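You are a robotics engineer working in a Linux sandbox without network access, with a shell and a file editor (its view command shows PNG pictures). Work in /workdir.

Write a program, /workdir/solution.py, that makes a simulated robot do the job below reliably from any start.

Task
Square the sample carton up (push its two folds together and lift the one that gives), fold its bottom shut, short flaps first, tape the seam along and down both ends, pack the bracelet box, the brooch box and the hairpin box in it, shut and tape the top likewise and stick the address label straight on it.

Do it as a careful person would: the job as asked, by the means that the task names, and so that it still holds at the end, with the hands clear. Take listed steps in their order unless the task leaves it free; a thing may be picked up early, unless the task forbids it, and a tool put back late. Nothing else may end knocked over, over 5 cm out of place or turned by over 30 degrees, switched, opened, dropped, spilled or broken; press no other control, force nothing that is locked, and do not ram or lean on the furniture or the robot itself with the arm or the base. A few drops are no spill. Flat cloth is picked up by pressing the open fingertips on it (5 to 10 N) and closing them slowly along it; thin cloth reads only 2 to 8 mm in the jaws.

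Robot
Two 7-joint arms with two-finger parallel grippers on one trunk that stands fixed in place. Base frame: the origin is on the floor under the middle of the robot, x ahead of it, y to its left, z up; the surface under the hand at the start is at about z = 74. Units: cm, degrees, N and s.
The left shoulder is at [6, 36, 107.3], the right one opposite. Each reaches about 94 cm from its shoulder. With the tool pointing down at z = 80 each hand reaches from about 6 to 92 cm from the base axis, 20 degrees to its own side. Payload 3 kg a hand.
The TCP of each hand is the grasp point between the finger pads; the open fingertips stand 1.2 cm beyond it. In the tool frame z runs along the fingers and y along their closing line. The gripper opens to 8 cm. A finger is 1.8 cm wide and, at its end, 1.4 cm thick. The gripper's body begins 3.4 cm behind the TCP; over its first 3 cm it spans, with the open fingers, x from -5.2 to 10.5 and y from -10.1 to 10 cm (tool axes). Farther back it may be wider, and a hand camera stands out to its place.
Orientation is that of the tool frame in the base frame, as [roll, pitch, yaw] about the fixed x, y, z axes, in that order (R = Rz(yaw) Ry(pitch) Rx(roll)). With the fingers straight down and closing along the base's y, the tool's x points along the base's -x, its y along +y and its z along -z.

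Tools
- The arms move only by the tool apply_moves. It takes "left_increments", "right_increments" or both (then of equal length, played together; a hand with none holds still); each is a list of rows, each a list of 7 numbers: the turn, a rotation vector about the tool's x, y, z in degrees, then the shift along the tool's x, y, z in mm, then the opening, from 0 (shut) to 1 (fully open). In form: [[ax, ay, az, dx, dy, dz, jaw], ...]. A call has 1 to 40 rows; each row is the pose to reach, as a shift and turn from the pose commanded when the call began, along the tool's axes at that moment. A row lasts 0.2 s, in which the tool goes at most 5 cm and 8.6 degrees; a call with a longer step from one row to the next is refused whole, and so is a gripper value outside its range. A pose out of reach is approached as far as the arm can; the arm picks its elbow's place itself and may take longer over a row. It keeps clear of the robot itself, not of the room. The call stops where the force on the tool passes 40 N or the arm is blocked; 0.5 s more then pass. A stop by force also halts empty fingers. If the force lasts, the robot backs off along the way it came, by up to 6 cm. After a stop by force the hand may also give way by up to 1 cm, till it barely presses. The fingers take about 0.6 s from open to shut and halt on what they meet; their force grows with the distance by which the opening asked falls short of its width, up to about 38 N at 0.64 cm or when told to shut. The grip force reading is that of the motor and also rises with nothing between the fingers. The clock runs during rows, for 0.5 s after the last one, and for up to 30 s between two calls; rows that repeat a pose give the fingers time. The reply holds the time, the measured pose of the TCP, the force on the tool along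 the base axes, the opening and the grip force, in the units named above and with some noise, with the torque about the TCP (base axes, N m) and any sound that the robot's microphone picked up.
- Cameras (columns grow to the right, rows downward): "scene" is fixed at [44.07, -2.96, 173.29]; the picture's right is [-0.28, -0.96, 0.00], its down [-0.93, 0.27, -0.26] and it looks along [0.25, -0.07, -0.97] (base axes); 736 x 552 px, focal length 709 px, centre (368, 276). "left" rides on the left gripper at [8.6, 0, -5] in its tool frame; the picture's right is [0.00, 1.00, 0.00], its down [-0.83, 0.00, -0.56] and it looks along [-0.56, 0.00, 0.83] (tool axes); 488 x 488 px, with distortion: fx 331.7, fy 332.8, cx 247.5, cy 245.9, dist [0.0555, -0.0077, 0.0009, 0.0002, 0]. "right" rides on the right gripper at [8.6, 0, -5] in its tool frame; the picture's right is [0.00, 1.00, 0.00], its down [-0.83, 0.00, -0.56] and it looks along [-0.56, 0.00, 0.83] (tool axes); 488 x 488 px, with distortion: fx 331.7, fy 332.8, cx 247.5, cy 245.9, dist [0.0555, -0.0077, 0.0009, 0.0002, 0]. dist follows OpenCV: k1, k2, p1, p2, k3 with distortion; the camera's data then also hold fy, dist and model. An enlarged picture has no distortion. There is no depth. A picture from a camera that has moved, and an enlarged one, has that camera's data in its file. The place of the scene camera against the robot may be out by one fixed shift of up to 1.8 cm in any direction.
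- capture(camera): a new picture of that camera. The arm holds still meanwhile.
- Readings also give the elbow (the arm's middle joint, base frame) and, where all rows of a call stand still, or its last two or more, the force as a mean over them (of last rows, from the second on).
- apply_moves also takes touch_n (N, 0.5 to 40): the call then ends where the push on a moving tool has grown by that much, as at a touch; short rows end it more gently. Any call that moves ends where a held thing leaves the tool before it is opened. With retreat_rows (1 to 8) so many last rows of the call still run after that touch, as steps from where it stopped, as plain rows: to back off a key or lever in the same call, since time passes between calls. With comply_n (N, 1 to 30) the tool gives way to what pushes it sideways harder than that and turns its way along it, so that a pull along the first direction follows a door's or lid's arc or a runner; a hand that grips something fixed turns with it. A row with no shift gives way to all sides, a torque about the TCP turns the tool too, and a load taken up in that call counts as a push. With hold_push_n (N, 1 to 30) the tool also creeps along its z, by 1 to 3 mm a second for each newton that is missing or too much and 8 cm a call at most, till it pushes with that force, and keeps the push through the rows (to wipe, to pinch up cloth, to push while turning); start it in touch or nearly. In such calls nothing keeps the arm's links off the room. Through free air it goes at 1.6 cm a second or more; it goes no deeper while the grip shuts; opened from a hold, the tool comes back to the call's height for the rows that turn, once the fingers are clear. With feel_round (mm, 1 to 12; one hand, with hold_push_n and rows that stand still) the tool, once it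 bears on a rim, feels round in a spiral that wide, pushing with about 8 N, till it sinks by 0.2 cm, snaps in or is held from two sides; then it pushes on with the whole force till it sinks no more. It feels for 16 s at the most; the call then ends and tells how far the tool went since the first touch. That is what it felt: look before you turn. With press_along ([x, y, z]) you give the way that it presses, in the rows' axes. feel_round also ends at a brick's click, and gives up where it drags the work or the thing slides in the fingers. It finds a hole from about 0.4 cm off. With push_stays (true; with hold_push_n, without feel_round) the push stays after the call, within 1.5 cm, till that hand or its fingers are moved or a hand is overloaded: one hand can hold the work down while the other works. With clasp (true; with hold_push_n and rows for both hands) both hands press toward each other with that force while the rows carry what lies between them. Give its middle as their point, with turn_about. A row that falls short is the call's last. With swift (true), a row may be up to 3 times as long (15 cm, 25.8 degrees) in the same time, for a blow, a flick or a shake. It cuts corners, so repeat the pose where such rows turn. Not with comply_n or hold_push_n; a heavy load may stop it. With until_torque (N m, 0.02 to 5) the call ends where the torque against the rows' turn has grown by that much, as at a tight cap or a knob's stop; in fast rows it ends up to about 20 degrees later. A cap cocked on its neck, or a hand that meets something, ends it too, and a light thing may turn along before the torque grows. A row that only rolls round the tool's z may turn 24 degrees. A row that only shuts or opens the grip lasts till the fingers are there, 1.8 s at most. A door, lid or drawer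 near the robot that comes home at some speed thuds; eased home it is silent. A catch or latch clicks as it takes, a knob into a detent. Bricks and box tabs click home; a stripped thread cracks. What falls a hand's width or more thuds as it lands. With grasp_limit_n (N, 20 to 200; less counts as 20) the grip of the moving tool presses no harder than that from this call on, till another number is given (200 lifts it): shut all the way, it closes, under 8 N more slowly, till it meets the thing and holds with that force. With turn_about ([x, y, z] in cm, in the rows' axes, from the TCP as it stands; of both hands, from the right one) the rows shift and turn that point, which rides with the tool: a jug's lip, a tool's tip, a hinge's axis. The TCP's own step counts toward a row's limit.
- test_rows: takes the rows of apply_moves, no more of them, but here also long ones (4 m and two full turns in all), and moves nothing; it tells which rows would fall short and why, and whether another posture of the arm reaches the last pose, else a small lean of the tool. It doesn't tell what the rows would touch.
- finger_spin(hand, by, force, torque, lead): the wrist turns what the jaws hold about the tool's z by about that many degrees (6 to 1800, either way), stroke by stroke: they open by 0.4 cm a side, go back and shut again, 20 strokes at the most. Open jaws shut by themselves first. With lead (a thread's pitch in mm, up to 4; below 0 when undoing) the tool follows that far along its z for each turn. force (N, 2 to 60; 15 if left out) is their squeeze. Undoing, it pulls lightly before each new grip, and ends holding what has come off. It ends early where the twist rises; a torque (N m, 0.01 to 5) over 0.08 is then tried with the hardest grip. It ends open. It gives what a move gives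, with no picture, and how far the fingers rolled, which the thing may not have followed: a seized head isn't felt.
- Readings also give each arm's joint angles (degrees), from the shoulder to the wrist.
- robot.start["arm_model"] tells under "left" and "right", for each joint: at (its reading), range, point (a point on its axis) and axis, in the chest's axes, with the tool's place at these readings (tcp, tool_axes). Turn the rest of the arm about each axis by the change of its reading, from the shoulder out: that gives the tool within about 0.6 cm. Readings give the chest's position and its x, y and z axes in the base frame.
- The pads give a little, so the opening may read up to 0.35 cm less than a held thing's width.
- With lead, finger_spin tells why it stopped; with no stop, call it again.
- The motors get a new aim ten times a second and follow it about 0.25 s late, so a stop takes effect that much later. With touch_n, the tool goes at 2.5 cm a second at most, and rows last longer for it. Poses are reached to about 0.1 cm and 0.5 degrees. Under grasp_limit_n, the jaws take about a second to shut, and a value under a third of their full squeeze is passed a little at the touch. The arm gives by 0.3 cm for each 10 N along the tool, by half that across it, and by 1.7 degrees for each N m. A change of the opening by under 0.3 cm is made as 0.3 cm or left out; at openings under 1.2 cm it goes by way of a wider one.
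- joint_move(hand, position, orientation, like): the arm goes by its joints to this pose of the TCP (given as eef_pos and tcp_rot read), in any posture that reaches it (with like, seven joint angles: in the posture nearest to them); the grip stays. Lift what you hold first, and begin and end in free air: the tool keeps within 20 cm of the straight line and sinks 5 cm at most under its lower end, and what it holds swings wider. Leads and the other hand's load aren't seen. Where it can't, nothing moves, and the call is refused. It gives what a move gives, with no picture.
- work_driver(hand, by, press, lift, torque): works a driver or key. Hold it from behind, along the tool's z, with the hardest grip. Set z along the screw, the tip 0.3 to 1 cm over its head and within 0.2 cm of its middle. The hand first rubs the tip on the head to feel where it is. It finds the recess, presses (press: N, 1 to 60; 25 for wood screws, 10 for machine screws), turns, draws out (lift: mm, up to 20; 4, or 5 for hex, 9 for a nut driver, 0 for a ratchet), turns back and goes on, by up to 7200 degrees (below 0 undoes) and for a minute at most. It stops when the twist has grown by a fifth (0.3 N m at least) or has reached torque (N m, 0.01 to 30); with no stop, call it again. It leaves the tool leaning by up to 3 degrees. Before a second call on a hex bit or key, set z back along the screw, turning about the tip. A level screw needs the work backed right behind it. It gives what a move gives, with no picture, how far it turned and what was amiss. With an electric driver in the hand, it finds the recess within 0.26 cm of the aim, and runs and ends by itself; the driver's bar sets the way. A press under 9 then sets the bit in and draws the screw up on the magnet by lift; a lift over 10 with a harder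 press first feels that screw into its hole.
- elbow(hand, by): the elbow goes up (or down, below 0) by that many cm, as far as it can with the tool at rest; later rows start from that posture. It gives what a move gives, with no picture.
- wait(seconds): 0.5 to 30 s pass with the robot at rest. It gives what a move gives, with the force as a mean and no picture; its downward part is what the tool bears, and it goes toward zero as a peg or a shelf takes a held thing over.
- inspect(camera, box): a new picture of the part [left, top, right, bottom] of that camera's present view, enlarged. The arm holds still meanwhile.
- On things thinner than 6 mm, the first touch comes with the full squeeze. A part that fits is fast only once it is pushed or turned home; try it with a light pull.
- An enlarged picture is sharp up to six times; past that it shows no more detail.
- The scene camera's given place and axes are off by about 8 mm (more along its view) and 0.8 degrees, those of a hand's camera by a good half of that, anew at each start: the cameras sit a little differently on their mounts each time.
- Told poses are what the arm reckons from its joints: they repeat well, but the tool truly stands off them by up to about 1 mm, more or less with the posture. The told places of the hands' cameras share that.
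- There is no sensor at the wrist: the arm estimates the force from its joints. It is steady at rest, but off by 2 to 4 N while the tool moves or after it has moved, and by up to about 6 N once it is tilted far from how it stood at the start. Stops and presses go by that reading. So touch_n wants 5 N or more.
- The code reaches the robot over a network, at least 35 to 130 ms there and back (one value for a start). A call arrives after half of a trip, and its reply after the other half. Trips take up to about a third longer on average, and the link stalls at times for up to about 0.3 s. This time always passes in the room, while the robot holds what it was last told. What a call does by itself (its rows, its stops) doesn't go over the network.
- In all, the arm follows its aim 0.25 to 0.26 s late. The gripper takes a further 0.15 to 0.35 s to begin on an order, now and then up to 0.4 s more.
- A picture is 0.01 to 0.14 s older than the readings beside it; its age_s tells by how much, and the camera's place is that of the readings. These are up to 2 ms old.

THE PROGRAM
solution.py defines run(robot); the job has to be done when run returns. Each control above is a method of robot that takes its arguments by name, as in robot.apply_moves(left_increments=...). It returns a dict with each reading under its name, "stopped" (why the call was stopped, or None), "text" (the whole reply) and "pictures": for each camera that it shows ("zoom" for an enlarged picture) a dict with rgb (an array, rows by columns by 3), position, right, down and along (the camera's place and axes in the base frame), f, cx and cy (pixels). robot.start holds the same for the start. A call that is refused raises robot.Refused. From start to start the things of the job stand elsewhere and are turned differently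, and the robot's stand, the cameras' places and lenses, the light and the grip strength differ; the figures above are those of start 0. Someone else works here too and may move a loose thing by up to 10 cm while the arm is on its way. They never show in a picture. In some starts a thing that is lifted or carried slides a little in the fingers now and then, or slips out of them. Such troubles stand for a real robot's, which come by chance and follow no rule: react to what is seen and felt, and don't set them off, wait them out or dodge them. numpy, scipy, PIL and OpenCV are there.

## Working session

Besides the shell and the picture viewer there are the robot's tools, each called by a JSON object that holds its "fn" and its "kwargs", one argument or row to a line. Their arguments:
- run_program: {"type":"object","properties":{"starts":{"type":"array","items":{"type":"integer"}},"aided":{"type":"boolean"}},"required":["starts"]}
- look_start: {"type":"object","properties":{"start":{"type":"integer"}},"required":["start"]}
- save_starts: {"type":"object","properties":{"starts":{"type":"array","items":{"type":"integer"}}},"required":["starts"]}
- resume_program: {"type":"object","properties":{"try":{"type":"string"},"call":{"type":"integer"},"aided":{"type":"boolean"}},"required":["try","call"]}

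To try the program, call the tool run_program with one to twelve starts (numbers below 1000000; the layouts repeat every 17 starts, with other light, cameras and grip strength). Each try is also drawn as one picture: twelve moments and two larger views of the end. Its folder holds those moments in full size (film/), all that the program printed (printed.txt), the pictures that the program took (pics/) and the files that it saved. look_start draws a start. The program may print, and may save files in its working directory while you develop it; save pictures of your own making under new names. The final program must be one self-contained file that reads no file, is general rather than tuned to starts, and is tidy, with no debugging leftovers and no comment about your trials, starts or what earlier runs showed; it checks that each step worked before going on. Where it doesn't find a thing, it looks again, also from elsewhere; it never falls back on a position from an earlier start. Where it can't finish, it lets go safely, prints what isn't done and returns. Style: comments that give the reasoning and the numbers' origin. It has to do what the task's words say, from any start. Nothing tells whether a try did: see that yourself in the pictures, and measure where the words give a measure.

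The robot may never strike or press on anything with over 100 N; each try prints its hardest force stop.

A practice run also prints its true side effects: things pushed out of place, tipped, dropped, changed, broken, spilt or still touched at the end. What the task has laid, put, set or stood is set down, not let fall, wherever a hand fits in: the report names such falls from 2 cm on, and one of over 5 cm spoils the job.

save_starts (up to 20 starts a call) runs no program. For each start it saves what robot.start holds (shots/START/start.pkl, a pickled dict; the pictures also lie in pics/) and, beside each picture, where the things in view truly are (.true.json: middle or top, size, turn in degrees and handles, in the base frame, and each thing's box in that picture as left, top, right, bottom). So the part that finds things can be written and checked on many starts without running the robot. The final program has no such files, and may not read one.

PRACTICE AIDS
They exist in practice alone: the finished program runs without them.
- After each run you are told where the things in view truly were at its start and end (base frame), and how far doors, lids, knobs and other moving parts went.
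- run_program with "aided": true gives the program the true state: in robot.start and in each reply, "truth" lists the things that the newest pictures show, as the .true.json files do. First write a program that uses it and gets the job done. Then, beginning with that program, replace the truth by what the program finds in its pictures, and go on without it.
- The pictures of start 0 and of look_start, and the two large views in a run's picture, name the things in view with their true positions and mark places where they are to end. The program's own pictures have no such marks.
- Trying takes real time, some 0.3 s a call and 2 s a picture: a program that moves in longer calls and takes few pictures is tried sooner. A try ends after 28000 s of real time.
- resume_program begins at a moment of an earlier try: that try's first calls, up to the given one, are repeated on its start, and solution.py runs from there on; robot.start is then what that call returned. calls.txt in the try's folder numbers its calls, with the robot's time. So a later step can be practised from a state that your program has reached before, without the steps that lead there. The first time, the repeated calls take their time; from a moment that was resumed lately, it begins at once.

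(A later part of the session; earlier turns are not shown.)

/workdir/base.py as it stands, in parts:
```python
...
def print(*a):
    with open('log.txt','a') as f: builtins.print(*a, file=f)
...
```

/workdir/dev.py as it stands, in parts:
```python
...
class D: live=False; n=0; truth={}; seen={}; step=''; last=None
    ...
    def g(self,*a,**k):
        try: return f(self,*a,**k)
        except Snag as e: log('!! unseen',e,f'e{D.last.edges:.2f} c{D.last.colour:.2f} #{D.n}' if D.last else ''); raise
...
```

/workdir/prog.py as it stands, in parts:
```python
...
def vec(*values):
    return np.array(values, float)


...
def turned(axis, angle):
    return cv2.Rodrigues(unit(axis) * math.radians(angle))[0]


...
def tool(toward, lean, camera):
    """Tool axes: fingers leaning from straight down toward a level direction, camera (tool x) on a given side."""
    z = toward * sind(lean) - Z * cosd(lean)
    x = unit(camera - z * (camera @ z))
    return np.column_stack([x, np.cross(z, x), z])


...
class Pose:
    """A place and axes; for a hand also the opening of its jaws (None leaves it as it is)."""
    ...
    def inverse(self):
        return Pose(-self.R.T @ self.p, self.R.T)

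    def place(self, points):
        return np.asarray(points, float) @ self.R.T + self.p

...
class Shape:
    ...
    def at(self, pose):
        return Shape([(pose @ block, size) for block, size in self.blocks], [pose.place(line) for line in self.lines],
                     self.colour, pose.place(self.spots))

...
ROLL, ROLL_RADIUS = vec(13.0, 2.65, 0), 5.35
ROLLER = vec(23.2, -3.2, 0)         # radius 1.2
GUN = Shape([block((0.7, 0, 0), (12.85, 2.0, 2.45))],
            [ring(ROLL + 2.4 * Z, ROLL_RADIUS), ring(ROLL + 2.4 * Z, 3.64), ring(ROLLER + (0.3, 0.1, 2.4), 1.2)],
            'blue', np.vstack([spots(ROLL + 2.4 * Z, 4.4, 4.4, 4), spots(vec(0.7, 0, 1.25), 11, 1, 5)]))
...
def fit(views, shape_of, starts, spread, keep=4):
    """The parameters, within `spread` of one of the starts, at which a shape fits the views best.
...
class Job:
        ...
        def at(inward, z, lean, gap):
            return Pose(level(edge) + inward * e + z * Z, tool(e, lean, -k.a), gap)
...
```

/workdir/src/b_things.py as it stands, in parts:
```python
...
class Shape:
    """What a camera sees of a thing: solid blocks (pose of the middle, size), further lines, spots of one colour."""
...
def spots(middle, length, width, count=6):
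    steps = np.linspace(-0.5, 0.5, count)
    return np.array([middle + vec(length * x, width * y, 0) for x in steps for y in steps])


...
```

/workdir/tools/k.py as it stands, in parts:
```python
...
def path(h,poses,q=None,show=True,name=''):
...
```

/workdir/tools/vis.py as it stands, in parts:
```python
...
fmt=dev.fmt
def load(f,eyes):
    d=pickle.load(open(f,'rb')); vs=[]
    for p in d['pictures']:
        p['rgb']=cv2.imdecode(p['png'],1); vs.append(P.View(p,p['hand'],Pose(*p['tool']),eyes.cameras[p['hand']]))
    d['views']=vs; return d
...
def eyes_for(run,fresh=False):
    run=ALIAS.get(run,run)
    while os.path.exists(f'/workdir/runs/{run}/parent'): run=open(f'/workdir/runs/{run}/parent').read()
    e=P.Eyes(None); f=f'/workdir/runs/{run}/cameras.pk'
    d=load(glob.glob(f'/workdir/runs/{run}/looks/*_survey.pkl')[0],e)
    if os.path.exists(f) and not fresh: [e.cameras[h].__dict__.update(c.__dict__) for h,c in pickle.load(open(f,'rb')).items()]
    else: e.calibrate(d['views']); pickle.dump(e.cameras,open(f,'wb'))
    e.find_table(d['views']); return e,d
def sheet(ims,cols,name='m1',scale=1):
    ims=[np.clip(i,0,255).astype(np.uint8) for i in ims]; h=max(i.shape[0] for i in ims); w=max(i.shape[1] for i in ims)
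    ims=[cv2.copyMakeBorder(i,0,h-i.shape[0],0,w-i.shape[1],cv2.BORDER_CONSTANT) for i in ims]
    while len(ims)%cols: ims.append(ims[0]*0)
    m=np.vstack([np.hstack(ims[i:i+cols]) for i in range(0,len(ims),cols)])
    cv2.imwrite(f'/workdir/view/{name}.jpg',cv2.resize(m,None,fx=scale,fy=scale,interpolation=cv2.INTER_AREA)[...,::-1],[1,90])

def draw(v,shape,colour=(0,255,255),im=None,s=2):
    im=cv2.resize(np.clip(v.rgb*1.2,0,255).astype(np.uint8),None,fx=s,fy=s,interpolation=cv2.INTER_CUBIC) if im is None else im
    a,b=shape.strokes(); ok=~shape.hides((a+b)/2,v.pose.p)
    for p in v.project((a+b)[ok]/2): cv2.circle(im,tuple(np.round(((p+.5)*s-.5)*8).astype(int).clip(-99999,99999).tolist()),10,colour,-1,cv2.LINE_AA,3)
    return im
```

View /workdir/view/m1.jpg

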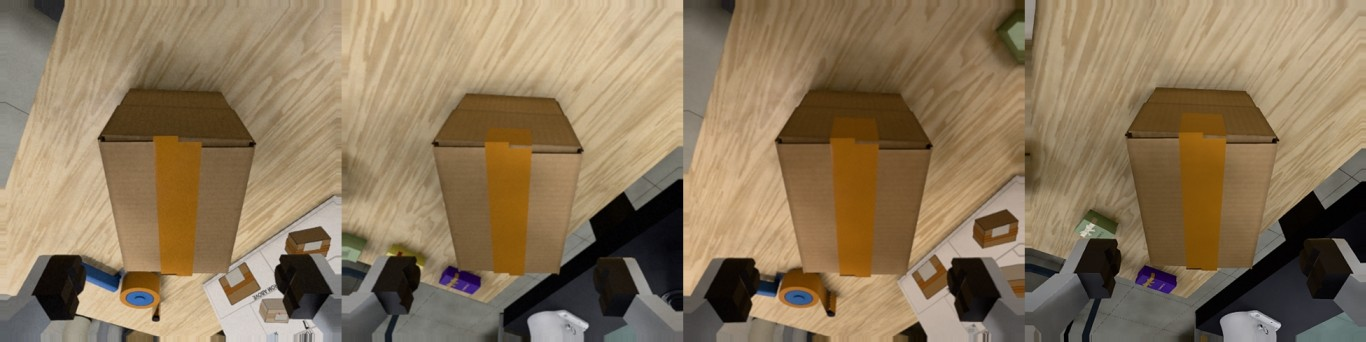

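```bash
cd /workdir && cat > exp.py <<'EOF'
import sys,copy; sys.path.insert(0,'/workdir/tools')
from vis import *
sl=lambda g: math.degrees(math.asin(g.R[0,2]))
TAIL=vec(-5,0,1.2)
def grip_of(v): return Pose(TAIL+v[0]*X,turned(Y,v[1]))@Pose(vec(3.47,0,0.08)-TAIL,tool(X,27,X))
NOSE=Shape([],[np.linspace((19,-4.2,w),(23.2,-4.4,w),9) for w in (-2.4,2.4)],'tape',spots(0*X,2.5,4,4)@turned(X,90)+(21.8,-4.4,0))
RIM=Shape([],GUN.lines[:2],'blue',spots(ROLL+2.4*Z,4.4,4.4,4))
ims=[]
for run in [f'076_start{i}' for i in (35,39,40,44,46)]:
    e,_=eyes_for(run)
    for f in sorted(glob.glob(f'runs/{run}/looks/*heldgun.pkl')):
        d=load(f,e); vs=d['views']; t=d.get('true'); tl=vs[-1].tool
        if not t: continue
        o=f[14:17]+f[-16:-12]+f' true {t.p[0]:.2f} {t.p[2]:.2f} {sl(t):.1f}'; turn=0
        if len(vs)>1:
            r=fit(vs[:1],lambda v: NOSE.at(tl@grip_of((0,v[0])).inverse()),[(0,)],(10,)); turn=r.values[0]; o+=f' turn {turn:.1f} e{r.edges:.2f} c{r.colour:.2f}'
            ims.append(draw(vs[0],NOSE.at(tl@grip_of((0,turn)).inverse()))[780:,300:700])
        elif abs(sl(t)-27)<1: continue
        r=fit(vs[-1:],lambda v: GUN.at(tl@grip_of((v[0],turn)).inverse()),[(0,)],(2.5,)); g=grip_of((r.values[0],turn))
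        print(o,f" | {fmt(r.values,2)} e{r.edges:.2f} c{r.colour:.2f} err{fmt(t.place(g.inverse().place(ROLLER))-ROLLER,2)}")
sheet(ims,3)
EOF
python3 exp.py
```

```text
35/0212 true 3.35 -0.03 25.9  | [0.07] e0.64 c0.39 err[-0.19 0.00 -0.48]
35/0216 true 3.32 -0.07 26.1 turn 0.7 e0.65 c0.72  | [-0.06] e0.67 c0.39 err[-0.08 0.00 -0.13]
35/0236 true 3.31 -0.04 25.2  | [0.09] e0.66 c0.39 err[-0.26 0.00 -0.73]
35/0381 true 3.26 -0.05 26.6 turn 0.7 e0.75 c0.50  | [-0.12] e0.68 c0.39 err[-0.07 0.00 0.09]
39/0254 true 3.31 0.07 27.3 turn 0.1 e0.68 c0.50  | [-0.09] e0.66 c0.39 err[-0.07 0.00 0.14]
39/0274 true 2.78 0.10 18.3  | [-0.03] e0.44 c0.39 err[-0.89 0.00 -2.97]
40/0172 true 3.56 0.15 28.3 turn -0.8 e0.76 c0.50  | [0.01] e0.69 c0.29 err[0.07 0.00 0.12]
44/0165 true 3.49 0.06 26.7 turn 0.1 e0.73 c0.50  | [0.01] e0.72 c0.32 err[0.01 0.00 -0.06]
44/0185 true 3.42 0.04 25.7  | [0.07] e0.61 c0.32 err[-0.13 0.00 -0.49]
44/0328 true 3.45 0.13 27.0 turn -0.3 e0.71 c0.50  | [-0.05] e0.74 c0.32 err[0.02 0.00 -0.10]
46/0164 true 3.34 0.14 27.5 turn -0.5 e0.59 c0.70  | [-0.06] e0.71 c0.32 err[-0.08 0.00 -0.01]
46/0184 true 3.12 0.06 25.5  | [-0.23] e0.71 c0.32 err[-0.13 0.00 -0.52]
46/0354 true 3.32 0.10 26.9 turn -0.3 e0.69 c0.75  | [-0.10] e0.71 c0.32 err[-0.06 0.00 -0.15]
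```

View /workdir/view/m1.jpg

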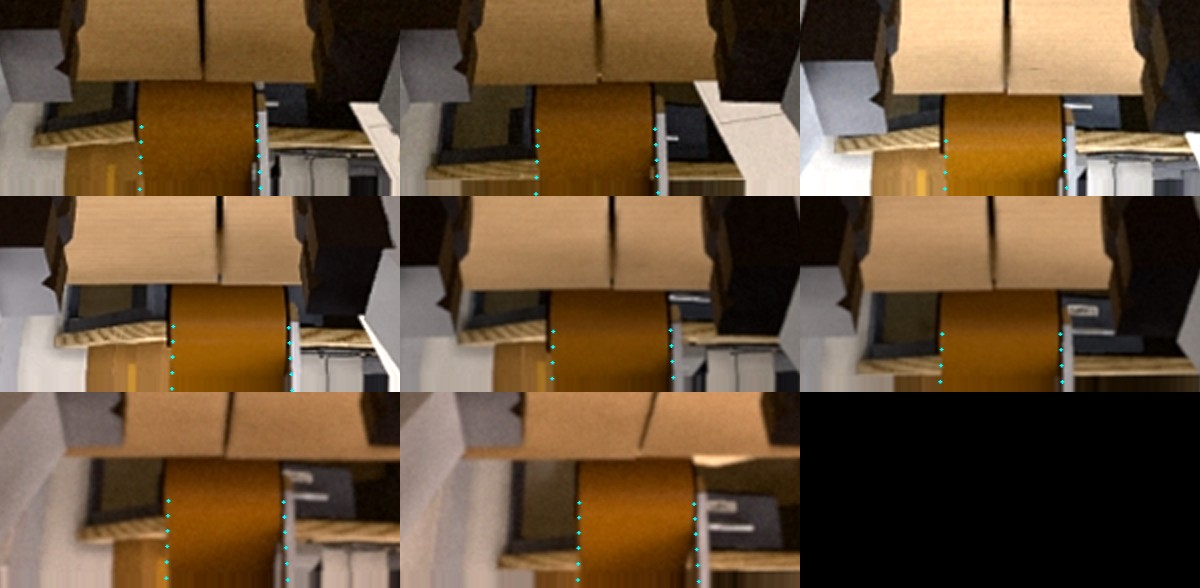

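```bash
cd /workdir; ls; wc -l src/*.py dev.py exp.py
```

```text
__pycache__
base.py
dev.py
exp.py
kin.py
pics
pipe.py
prog.py
runs
shots
solution.py
src
start0
tools
view
  307 src/a_base.py
  160 src/b_things.py
  372 src/c_eyes.py
  768 src/d_job.py
  155 dev.py
   21 exp.py
 1783 total
```

```bash
cd /workdir; cat src/a_base.py src/b_things.py
```

```text
"""Set up a folding carton, pack three gift boxes in it, tape it shut and label it.

Lengths are in cm, angles in degrees, forces in N, all in the robot's base frame.
Everything is found with the two hand cameras, which are first calibrated on the table.
"""
import contextlib
import copy
import functools
import itertools
import math
from dataclasses import dataclass, field, replace

import cv2
import numpy as np
from scipy import ndimage
from scipy.optimize import least_squares
from scipy.spatial import ConvexHull
from scipy.spatial.transform import Rotation

X, Y, Z = np.eye(3)
HANDS = ('left', 'right')
OTHER = {'left': 'right', 'right': 'left'}
TABLE = 74.0
SHOULDER = {'left': np.array([6.0, 36.0, 107.3]), 'right': np.array([6.0, -36.0, 107.3])}
OPEN = 8.0      # the jaws' full opening
TIP = 1.2       # the fingertips stand this far beyond the TCP


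class Snag(Exception):
    """A step did not go as planned."""


# ---------------------------------------------------------------- geometry

def vec(*values):
    return np.array(values, float)


def unit(v):
    return np.asarray(v, float) / np.linalg.norm(v)


def level(v):
    return vec(v[0], v[1], 0)


def sind(angle):
    return math.sin(math.radians(angle))


def cosd(angle):
    return math.cos(math.radians(angle))


def wrap(angle, period=360):
    return (angle + period / 2) % period - period / 2


def direction(heading):
    return vec(cosd(heading), sind(heading), 0)


def heading_of(v):
    return math.degrees(math.atan2(v[1], v[0]))


def turned(axis, angle):
    return cv2.Rodrigues(unit(axis) * math.radians(angle))[0]


def rotvec(R):
    return Rotation.from_matrix(R).as_rotvec(degrees=True)


def angle_between(Ra, Rb):
    return float(np.linalg.norm(rotvec(Ra.T @ Rb)))


def tool(toward, lean, camera):
    """Tool axes: fingers leaning from straight down toward a level direction, camera (tool x) on a given side."""
    z = toward * sind(lean) - Z * cosd(lean)
    x = unit(camera - z * (camera @ z))
    return np.column_stack([x, np.cross(z, x), z])


def upright(camera):
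    """Tool axes with the fingers straight down."""
    return tool(X, 0, camera)


@dataclass
class Pose:
    """A place and axes; for a hand also the opening of its jaws (None leaves it as it is)."""
    p: np.ndarray
    R: np.ndarray
    gap: float = None

    def __add__(self, shift):
        return Pose(self.p + shift, self.R, self.gap)

    def __matmul__(self, other):
        return Pose(self.p + self.R @ other.p, self.R @ other.R, other.gap)

    def inverse(self):
        return Pose(-self.R.T @ self.p, self.R.T)

    def place(self, points):
        return np.asarray(points, float) @ self.R.T + self.p

    def at_height(self, z):
        return Pose(vec(self.p[0], self.p[1], z), self.R, self.gap)

    def opened(self, gap):
        return Pose(self.p, self.R, gap)

    @property
    def heading(self):
        return heading_of(self.R[:, 0])


def lying_at(p, heading):
    return Pose(np.asarray(p, float), turned(Z, heading))


def tip_at(point, R, edge, gap):
    """The pose that puts the fingertips' end, `edge` along tool x from their middle, on a point."""
    return Pose(point - R @ vec(edge, 0, TIP), R, gap)


def patch(middle, heading, length, width):
    """A block over a rectangle of the table."""
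    return lying_at(level(middle) + TABLE * Z, heading), vec(length, width, 20)


def clearance(points, blocks):
    """Least distance from points to blocks (pose of the middle, size); below 0 inside one."""
    least = math.inf
    for pose, size in blocks:
        q = np.abs((points - pose.p) @ pose.R) - np.asarray(size) / 2
        least = min(least, (np.linalg.norm(np.maximum(q, 0), axis=1) + np.minimum(q.max(axis=1), 0)).min())
    return least


# ---------------------------------------------------------------- arms

class Arms:
    """Moves in the base frame, on top of the robot's tool-frame rows."""

    PARK = {'left': Pose(vec(45, 30, 108), upright(-X)), 'right': Pose(vec(45, -45, 108), upright(-X))}

    def __init__(self, robot):
        self.robot = robot
        self.readings = robot.start
        self.sounds = []
        self.dropped = False        # whether a held thing has left the fingers
        self.aim = {hand: self.pose(hand) for hand in HANDS}

    def call(self, control, **arguments):
        reply = getattr(self.robot, control)(**arguments)
        if 'left_eef_pos' in reply:
            self.readings = reply
        self.dropped |= 'left the tool' in (reply.get('stopped') or '')
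        for line in reply['text'].splitlines():
            if line.startswith('heard:'):
                self.sounds += line[6:].replace(',', ' ').split()
        return reply

    def pose(self, hand):
        R = Rotation.from_euler('xyz', self.readings[hand + '_tcp_rot'], degrees=True).as_matrix()
        return Pose(vec(*self.readings[hand + '_eef_pos']), R, self.width(hand))

    def width(self, hand):
        return self.readings[hand + '_gripper_width']

    def force(self, hand):
        return vec(*self.readings[hand + '_ft_force'])

    def wait(self, seconds):
        self.call('wait', seconds=seconds)

    def rows(self, ways, step, turn):
        """Cut the hands' ways into equally many poses, each within step and turn of the last."""
        rows = {hand: [self.aim[hand]] for hand in ways}
        for goals in zip(*ways.values()):
            legs = {hand: (rows[hand][-1], goal) for hand, goal in zip(ways, goals)}
            count = max(1, *(math.ceil(max(np.linalg.norm(b.p - a.p) / step, angle_between(a.R, b.R) / turn) - 1e-6)
                             for a, b in legs.values()))
            for hand, (a, b) in legs.items():
                swing, gap = rotvec(a.R.T @ b.R), a.gap if b.gap is None else b.gap
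                for t in np.arange(1, count + 1) / count:
                    R = a.R @ Rotation.from_rotvec(swing * t, degrees=True).as_matrix()
                    rows[hand].append(Pose(a.p + t * (b.p - a.p), R, a.gap + t * (gap - a.gap)))
        return {hand: poses[1:] for hand, poses in rows.items()}

    def move(self, ways, step=3.0, turn=7.0, settle=0, **options):
        """Go through poses ({hand: pose or list}) in straight lines; True if a touch that was asked for came."""
        rows = self.rows({hand: way if isinstance(way, list) else [way] for hand, way in ways.items()}, step, turn)
        rows = {hand: poses + poses[-1:] * settle for hand, poses in rows.items()}
        for first in range(0, len(next(iter(rows.values()))), 40):
            increments = {}
            for hand, poses in rows.items():
                back = self.aim[hand].inverse()
                increments[hand + '_increments'] = [
                    [*map(float, rotvec(q.R)), *map(float, 10 * q.p), float(np.clip(q.gap / OPEN, 0, 1))]
                    for q in (back @ pose for pose in poses[first:first + 40])]
            stopped = self.call('apply_moves', **increments, **options)['stopped']
            for hand, poses in rows.items():
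                self.aim[hand] = poses[first:first + 40][-1]
            short = [hand for hand in rows if np.linalg.norm(self.pose(hand).p - self.aim[hand].p) > 1.6
                     or angle_between(self.pose(hand).R, self.aim[hand].R) > 6]
            if stopped or short:
                for hand in rows:
                    self.aim[hand] = self.pose(hand).opened(self.aim[hand].gap)
                if stopped and 'touch_n' in options and 'as was asked' in stopped:
                    return True
                raise Snag(stopped or f'the {short[0]} hand fell short of its pose')
        return False

    def go(self, hand, way, **options):
        return self.move({hand: way}, **options)

    def shift(self, hand, by, **options):
        return self.go(hand, self.aim[hand] + by, **options)

    def grip(self, hand, gap, **options):
        self.aim[hand] = self.aim[hand].opened(gap)
        self.go(hand, self.aim[hand], settle=5, **options)

    def column(self, hand, pose, z):
        """The way straight up from a pose to height z, bent toward the shoulder where the reach ends."""
        way = []
        for height in np.linspace(pose.p[2], z, math.ceil((z - pose.p[2]) / 4) + 1)[1:]:
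            pose = pose.at_height(height)
            while self.spare_reach(hand, pose) < -0.5:
                pose += unit(level(SHOULDER[hand] - pose.p)) / 2
            way.append(pose)
        return way

    def follow(self, ways, **options):
        """Move along ways of unequal length; a hand that is through waits at its end."""
        ways = {hand: way for hand, way in ways.items() if way}
        if ways:
            count = max(map(len, ways.values()))
            self.move({hand: way + way[-1:] * (count - len(way)) for hand, way in ways.items()}, **options)

    def rise(self, z, *hands):
        self.follow({hand: self.column(hand, self.aim[hand], z) for hand in hands if self.aim[hand].p[2] < z - 1}, step=4.5)

    @staticmethod
    def posture(hand, pose):
        """Joint angles near the usual elbow-up posture for a pose."""
        side = 1 if hand == 'left' else -1
        bearing = heading_of(pose.p - SHOULDER[hand])
        tilt = Rotation.align_vectors([-Z], [pose.R[:, 2]])[0]
        # Joint 7 runs from -209 to 119 and follows the tool's yaw against the arm's bearing.
        roll = wrap(side * (heading_of(-tilt.apply(pose.R[:, 0])) - bearing) + 45) - 45
        return [-side * bearing, 15, 0, 120, 0, 50, roll]

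    def swing(self, hand, pose, like=None):
        """Go by the joints, which also sets the arm's posture."""
        reply = self.call('joint_move', hand=hand, position=[float(x) for x in pose.p],
                          orientation=[float(x) for x in Rotation.from_matrix(pose.R).as_euler('xyz', degrees=True)],
                          like=[float(x) for x in like or self.posture(hand, pose)])
        self.aim[hand] = (self.pose(hand) if reply['stopped'] else pose).opened(self.aim[hand].gap)
        if reply['stopped']:
            raise Snag(reply['stopped'])

    def hop(self, goals, high, like=None):
        """Up, across by the joints and straight down to the goals."""
        self.rise(high, *goals)
        ways = {hand: self.column(hand, goal, max(high, goal.p[2]))[::-1] + [goal] for hand, goal in goals.items()}
        # The hand whose goal lies clearer of the other hand goes first.
        order = sorted(goals, key=lambda hand: -np.linalg.norm(ways[hand][0].p - self.aim[OTHER[hand]].p))
        for hand in order:
            try:
                self.swing(hand, ways[hand][0], like and like.get(hand))
            except self.robot.Refused:
                # No direct way: a hand that is still to move steps aside, and this one starts afresh.
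                for other in order[order.index(hand):][::-1]:
                    self.swing(other, self.PARK[other].at_height(high))
                self.swing(hand, ways[hand][0], like and like.get(hand))
        self.follow({hand: way for hand, way in ways.items()
                     if len(way) > 1 or way[0].gap not in (None, self.aim[hand].gap)}, step=4.5)

    def park(self, *hands, high=108):
        self.hop({hand: self.PARK[hand].at_height(high) for hand in hands}, high)

    def outline(self, hand, pose):
        """Points on the outside of a hand and its wrist, for judging room."""
        half = pose.gap / 2
        points = [(x, y, z) for x in (-2, 2) for y in np.linspace(-10.1, 10.1, 9) for z in (-3.4, -10)]
        points += [(x, y, z) for x, z in ((-5.2, -4.2), (6.7, -3.2), (10.5, -3.2)) for y in (-1.7, 1.7)]
        points += [(x, s * (half + y), z) for x in (-0.9, 0.9) for s in (-1, 1) for y, z in ((1.4, TIP), (2.6, -3.4))]
        # The wrist's housing hangs 11 cm behind the TCP, on the side of the shoulder.
        inward = unit(level(SHOULDER[hand] - pose.p))
        housing = [pose.p - 11 * pose.R[:, 2] + d * inward + s * np.cross(Z, inward)
                   for d in (4, 10, 17) for s in (-4, 4)]
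        return np.vstack([pose.place(points), housing])

    def spare_roll(self, hand, pose):
        """How much farther the last joint could turn in the usual posture."""
        return 164 - abs(self.posture(hand, pose)[6] + 45)

    @staticmethod
    def spare_reach(hand, pose):
        """How much farther the wrist, 21 cm behind the TCP, could go from the shoulder."""
        return 78.5 - np.linalg.norm(pose.p - 21 * pose.R[:, 2] - SHOULDER[hand])


# ---------------------------------------------------------------- the things' shapes

@dataclass
class Shape:
    """What a camera sees of a thing: solid blocks (pose of the middle, size), further lines, spots of one colour."""
    blocks: list
    lines: list = ()
    colour: str = 'wood'
    spots: np.ndarray = field(default_factory=lambda: np.zeros((0, 3)))

    def at(self, pose):
        return Shape([(pose @ block, size) for block, size in self.blocks], [pose.place(line) for line in self.lines],
                     self.colour, pose.place(self.spots))

    def strokes(self):
        """The two ends of every short piece of the edges."""
        lines = [pose.place(line) for pose, size in self.blocks for line in block_edges(*size)] + list(self.lines)
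        return np.vstack([line[:-1] for line in lines]), np.vstack([line[1:] for line in lines])

    def hides(self, points, eye):
        """Whether a block lies between each point and the eye."""
        hidden = np.zeros(len(points), bool)
        for pose, size in self.blocks:
            start, ray, half = (points - pose.p) @ pose.R, (eye - points) @ pose.R + 1e-9, np.asarray(size) / 2 - 0.02
            crossings = np.sort([(-half - start) / ray, (half - start) / ray], axis=0)
            hidden |= np.maximum(crossings[0].max(axis=1), 0) < np.minimum(crossings[1].min(axis=1), 1)
        return hidden


@functools.cache
def block_edges(*size):
    return [np.linspace(corner, corner + size[axis] * np.eye(3)[axis], round(size[axis]) + 1)
            for corner in np.array(list(itertools.product((-0.5, 0.5), repeat=3))) * size
            for axis in range(3) if corner[axis] < 0 and size[axis] > 1]


def block(middle, size):
    return lying_at(middle, 0), size


def ring(middle, radius):
    return np.array([middle + radius * direction(angle) for angle in np.linspace(0, 360, round(8 * radius) + 5)])


def spots(middle, length, width, count=6):
    steps = np.linspace(-0.5, 0.5, count)
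    return np.array([middle + vec(length * x, width * y, 0) for x in steps for y in steps])


# Colours, as the logarithms of red over green and of blue over green, less those of the table's wood.
PALETTE = {'wood': (0, 0), 'card': (0.11, -0.17), 'print': (0.32, -0.23), 'tape': (0.24, -0.68), 'red': (1.0, 0),
           'white': (-0.13, 0.26), 'blue': (-0.48, 0.62), 'bracelet': (0.3, 1.1), 'brooch': (-0.21, 0.03),
           'hairpin': (-0.09, -0.19)}

# The carton, measured between the middles of its card: hinge to hinge, wall height, flap length, thickness.
LONG, WIDE, WALL, FLAP, CARD = 22.36, 15.36, 9.6, 7.5, 0.36
SHORT_FLAPS, LONG_FLAPS = ('left', 'right'), ('near', 'far')

# Gift boxes: length, width, height. A box's axes run along these three from its middle.
BOXES = {'bracelet': vec(10.5, 5.0, 3.2), 'brooch': vec(7.5, 5.2, 3.6), 'hairpin': vec(9.5, 4.4, 3.0)}

# The tape gun lies on its side. Its axes: from the handle's middle toward the roller, to the left, up.
GUN_MIDDLE = 2.9                    # the handle's height over the table
ROLL, ROLL_RADIUS = vec(13.0, 2.65, 0), 5.35
ROLLER = vec(23.2, -3.2, 0)         # radius 1.2

GUN = Shape([block((0.7, 0, 0), (12.85, 2.0, 2.45))],
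            [ring(ROLL + 2.4 * Z, ROLL_RADIUS), ring(ROLL + 2.4 * Z, 3.64), ring(ROLLER + (0.3, 0.1, 2.4), 1.2)],
            'blue', np.vstack([spots(ROLL + 2.4 * Z, 4.4, 4.4, 4), spots(vec(0.7, 0, 1.25), 11, 1, 5)]))

# The label lies on its feeder and overhangs it. Its axes: from its middle away from the overhang, to the left, up.
LABEL, FEEDER = vec(11.4, 7.6), vec(11.8, 12.0, 7.5)
BARE_LABEL = Shape([block((0, 0, 0), (11.6, 7.7, 0.06))], (), 'white', spots(0.05 * Z, 10.4, 6.6))
FED_LABEL = replace(BARE_LABEL, blocks=BARE_LABEL.blocks + [block((3.05, 0, -3.87), (10.75, 11.8, 7.25))])


# The open fingers' sharp edges, in the tool's axes: the tip, both sides of the light back, and the dark pad's foot.
FINGERS = Shape([], [np.linspace(*np.multiply(ends, (1, side, 1)), 12) for side in (-1, 1) for ends in (
    ((0.9, 4.2, 1), (0.9, 5.3, 1)), ((0.9, 4.9, 0.9), (0.9, 4.9, -0.5)), ((0.9, 5.4, 0.9), (0.9, 5.4, -0.5)),
    ((0.9, 4.9, -0.5), (-0.9, 4.9, -0.5)))])


def box_shape(name):
    """A box shows its lid, which ends half a centimetre over the table."""
    length, width, height = BOXES[name]
    return Shape([block((0, 0, 0.2), (length, width, height - 0.6))], (), name, spots(height / 2 * Z, length - 1, width - 1))


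@dataclass
class Carton:
    """Where the carton is and how it is folded.

    It lies (on a long wall), stands bottom up (on its open top flaps) or stands upright (on its shut bottom).
    a runs along the seam from the left end to the right one, n across it to the far side.
    skew is the angle from a to the end walls. flaps are the upper four: 0 stands open, 90 is shut.
    """
    c: np.ndarray
    heading: float
    stage: str = 'lying'
    skew: float = 2.0
    flaps: dict = field(default_factory=lambda: dict.fromkeys(SHORT_FLAPS + LONG_FLAPS, 0.0))

    @property
    def a(self):
        return direction(self.heading)

    @property
    def n(self):
        return direction(self.heading + 90)

    @property
    def rim(self):
        """Height of the long flaps' hinges; the short flaps hinge one thickness lower."""
        return TABLE + WALL + (FLAP + 0.1 if self.stage == 'bottom up' else CARD / 2)

    @property
    def height(self):
        if self.stage == 'lying':
            return TABLE + CARD + WIDE * sind(self.skew)
        return self.rim + FLAP * max(0, *(cosd(angle) for angle in self.flaps.values()))

    @property
    def loose(self):
        """The angles that may have changed and that can be seen."""
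        if self.skew < 80:
            return ('skew',)
        return LONG_FLAPS if self.flaps['near'] > 20 else ('skew',) + SHORT_FLAPS + LONG_FLAPS

    def inward(self, side):
        return {'left': self.a, 'right': -self.a, 'near': self.n, 'far': -self.n}[side]

    def folded(self, **flaps):
        return replace(self, flaps={**self.flaps, **flaps})

    def shape(self):
        """Four walls with a flap at either end; the hinges between the walls lie on their inner faces."""
        lower = 90 if self.stage == 'upright' else 0
        across, blocks = direction(self.skew), []
        for side, along, middle, length in (('near', X, -7.5 * across, 22), ('far', -X, 7.5 * across, 22),
                                            ('left', -across, -11 * X, 15), ('right', across, 11 * X, 15)):
            inward = np.cross(Z, along)
            wall = Pose(middle - CARD / 2 * inward, np.column_stack([along, inward, Z]))
            height = WALL - 2 * CARD * (side in SHORT_FLAPS)
            blocks.append((wall, (length - 0.2, CARD, height)))
            for up, angle in ((1, self.flaps[side]), (-1, lower)):
                hinge = Pose(up * height / 2 * Z, turned(X, -up * angle))
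                blocks.append((wall @ hinge @ lying_at(up * FLAP / 2 * Z, 0), (length - 2 * CARD, CARD, FLAP)))
        if self.stage == 'lying':
            # The far wall is on top and shows its print.
            return Shape(blocks, (), 'print', spots(0 * X, 9, 4) @ turned(X, 90) + 7.5 * across + CARD * Y).at(
                Pose(self.c + (TABLE + CARD + 7.5 * sind(self.skew)) * Z, np.column_stack([self.a, Z, -self.n])))
        return Shape(blocks).at(lying_at(self.c + (self.rim - WALL / 2) * Z, self.heading))

    def on_flap(self, side, angle, out, face):
        """A point on a long flap at this angle, `out` from its hinge, on its inner (1) or outer (-1) face."""
        m = self.inward(side)
        along, normal = m * sind(angle) + Z * cosd(angle), m * cosd(angle) - Z * sind(angle)
        return self.c - WIDE / 2 * m + self.rim * Z + out * along + face * CARD / 2 * normal
```

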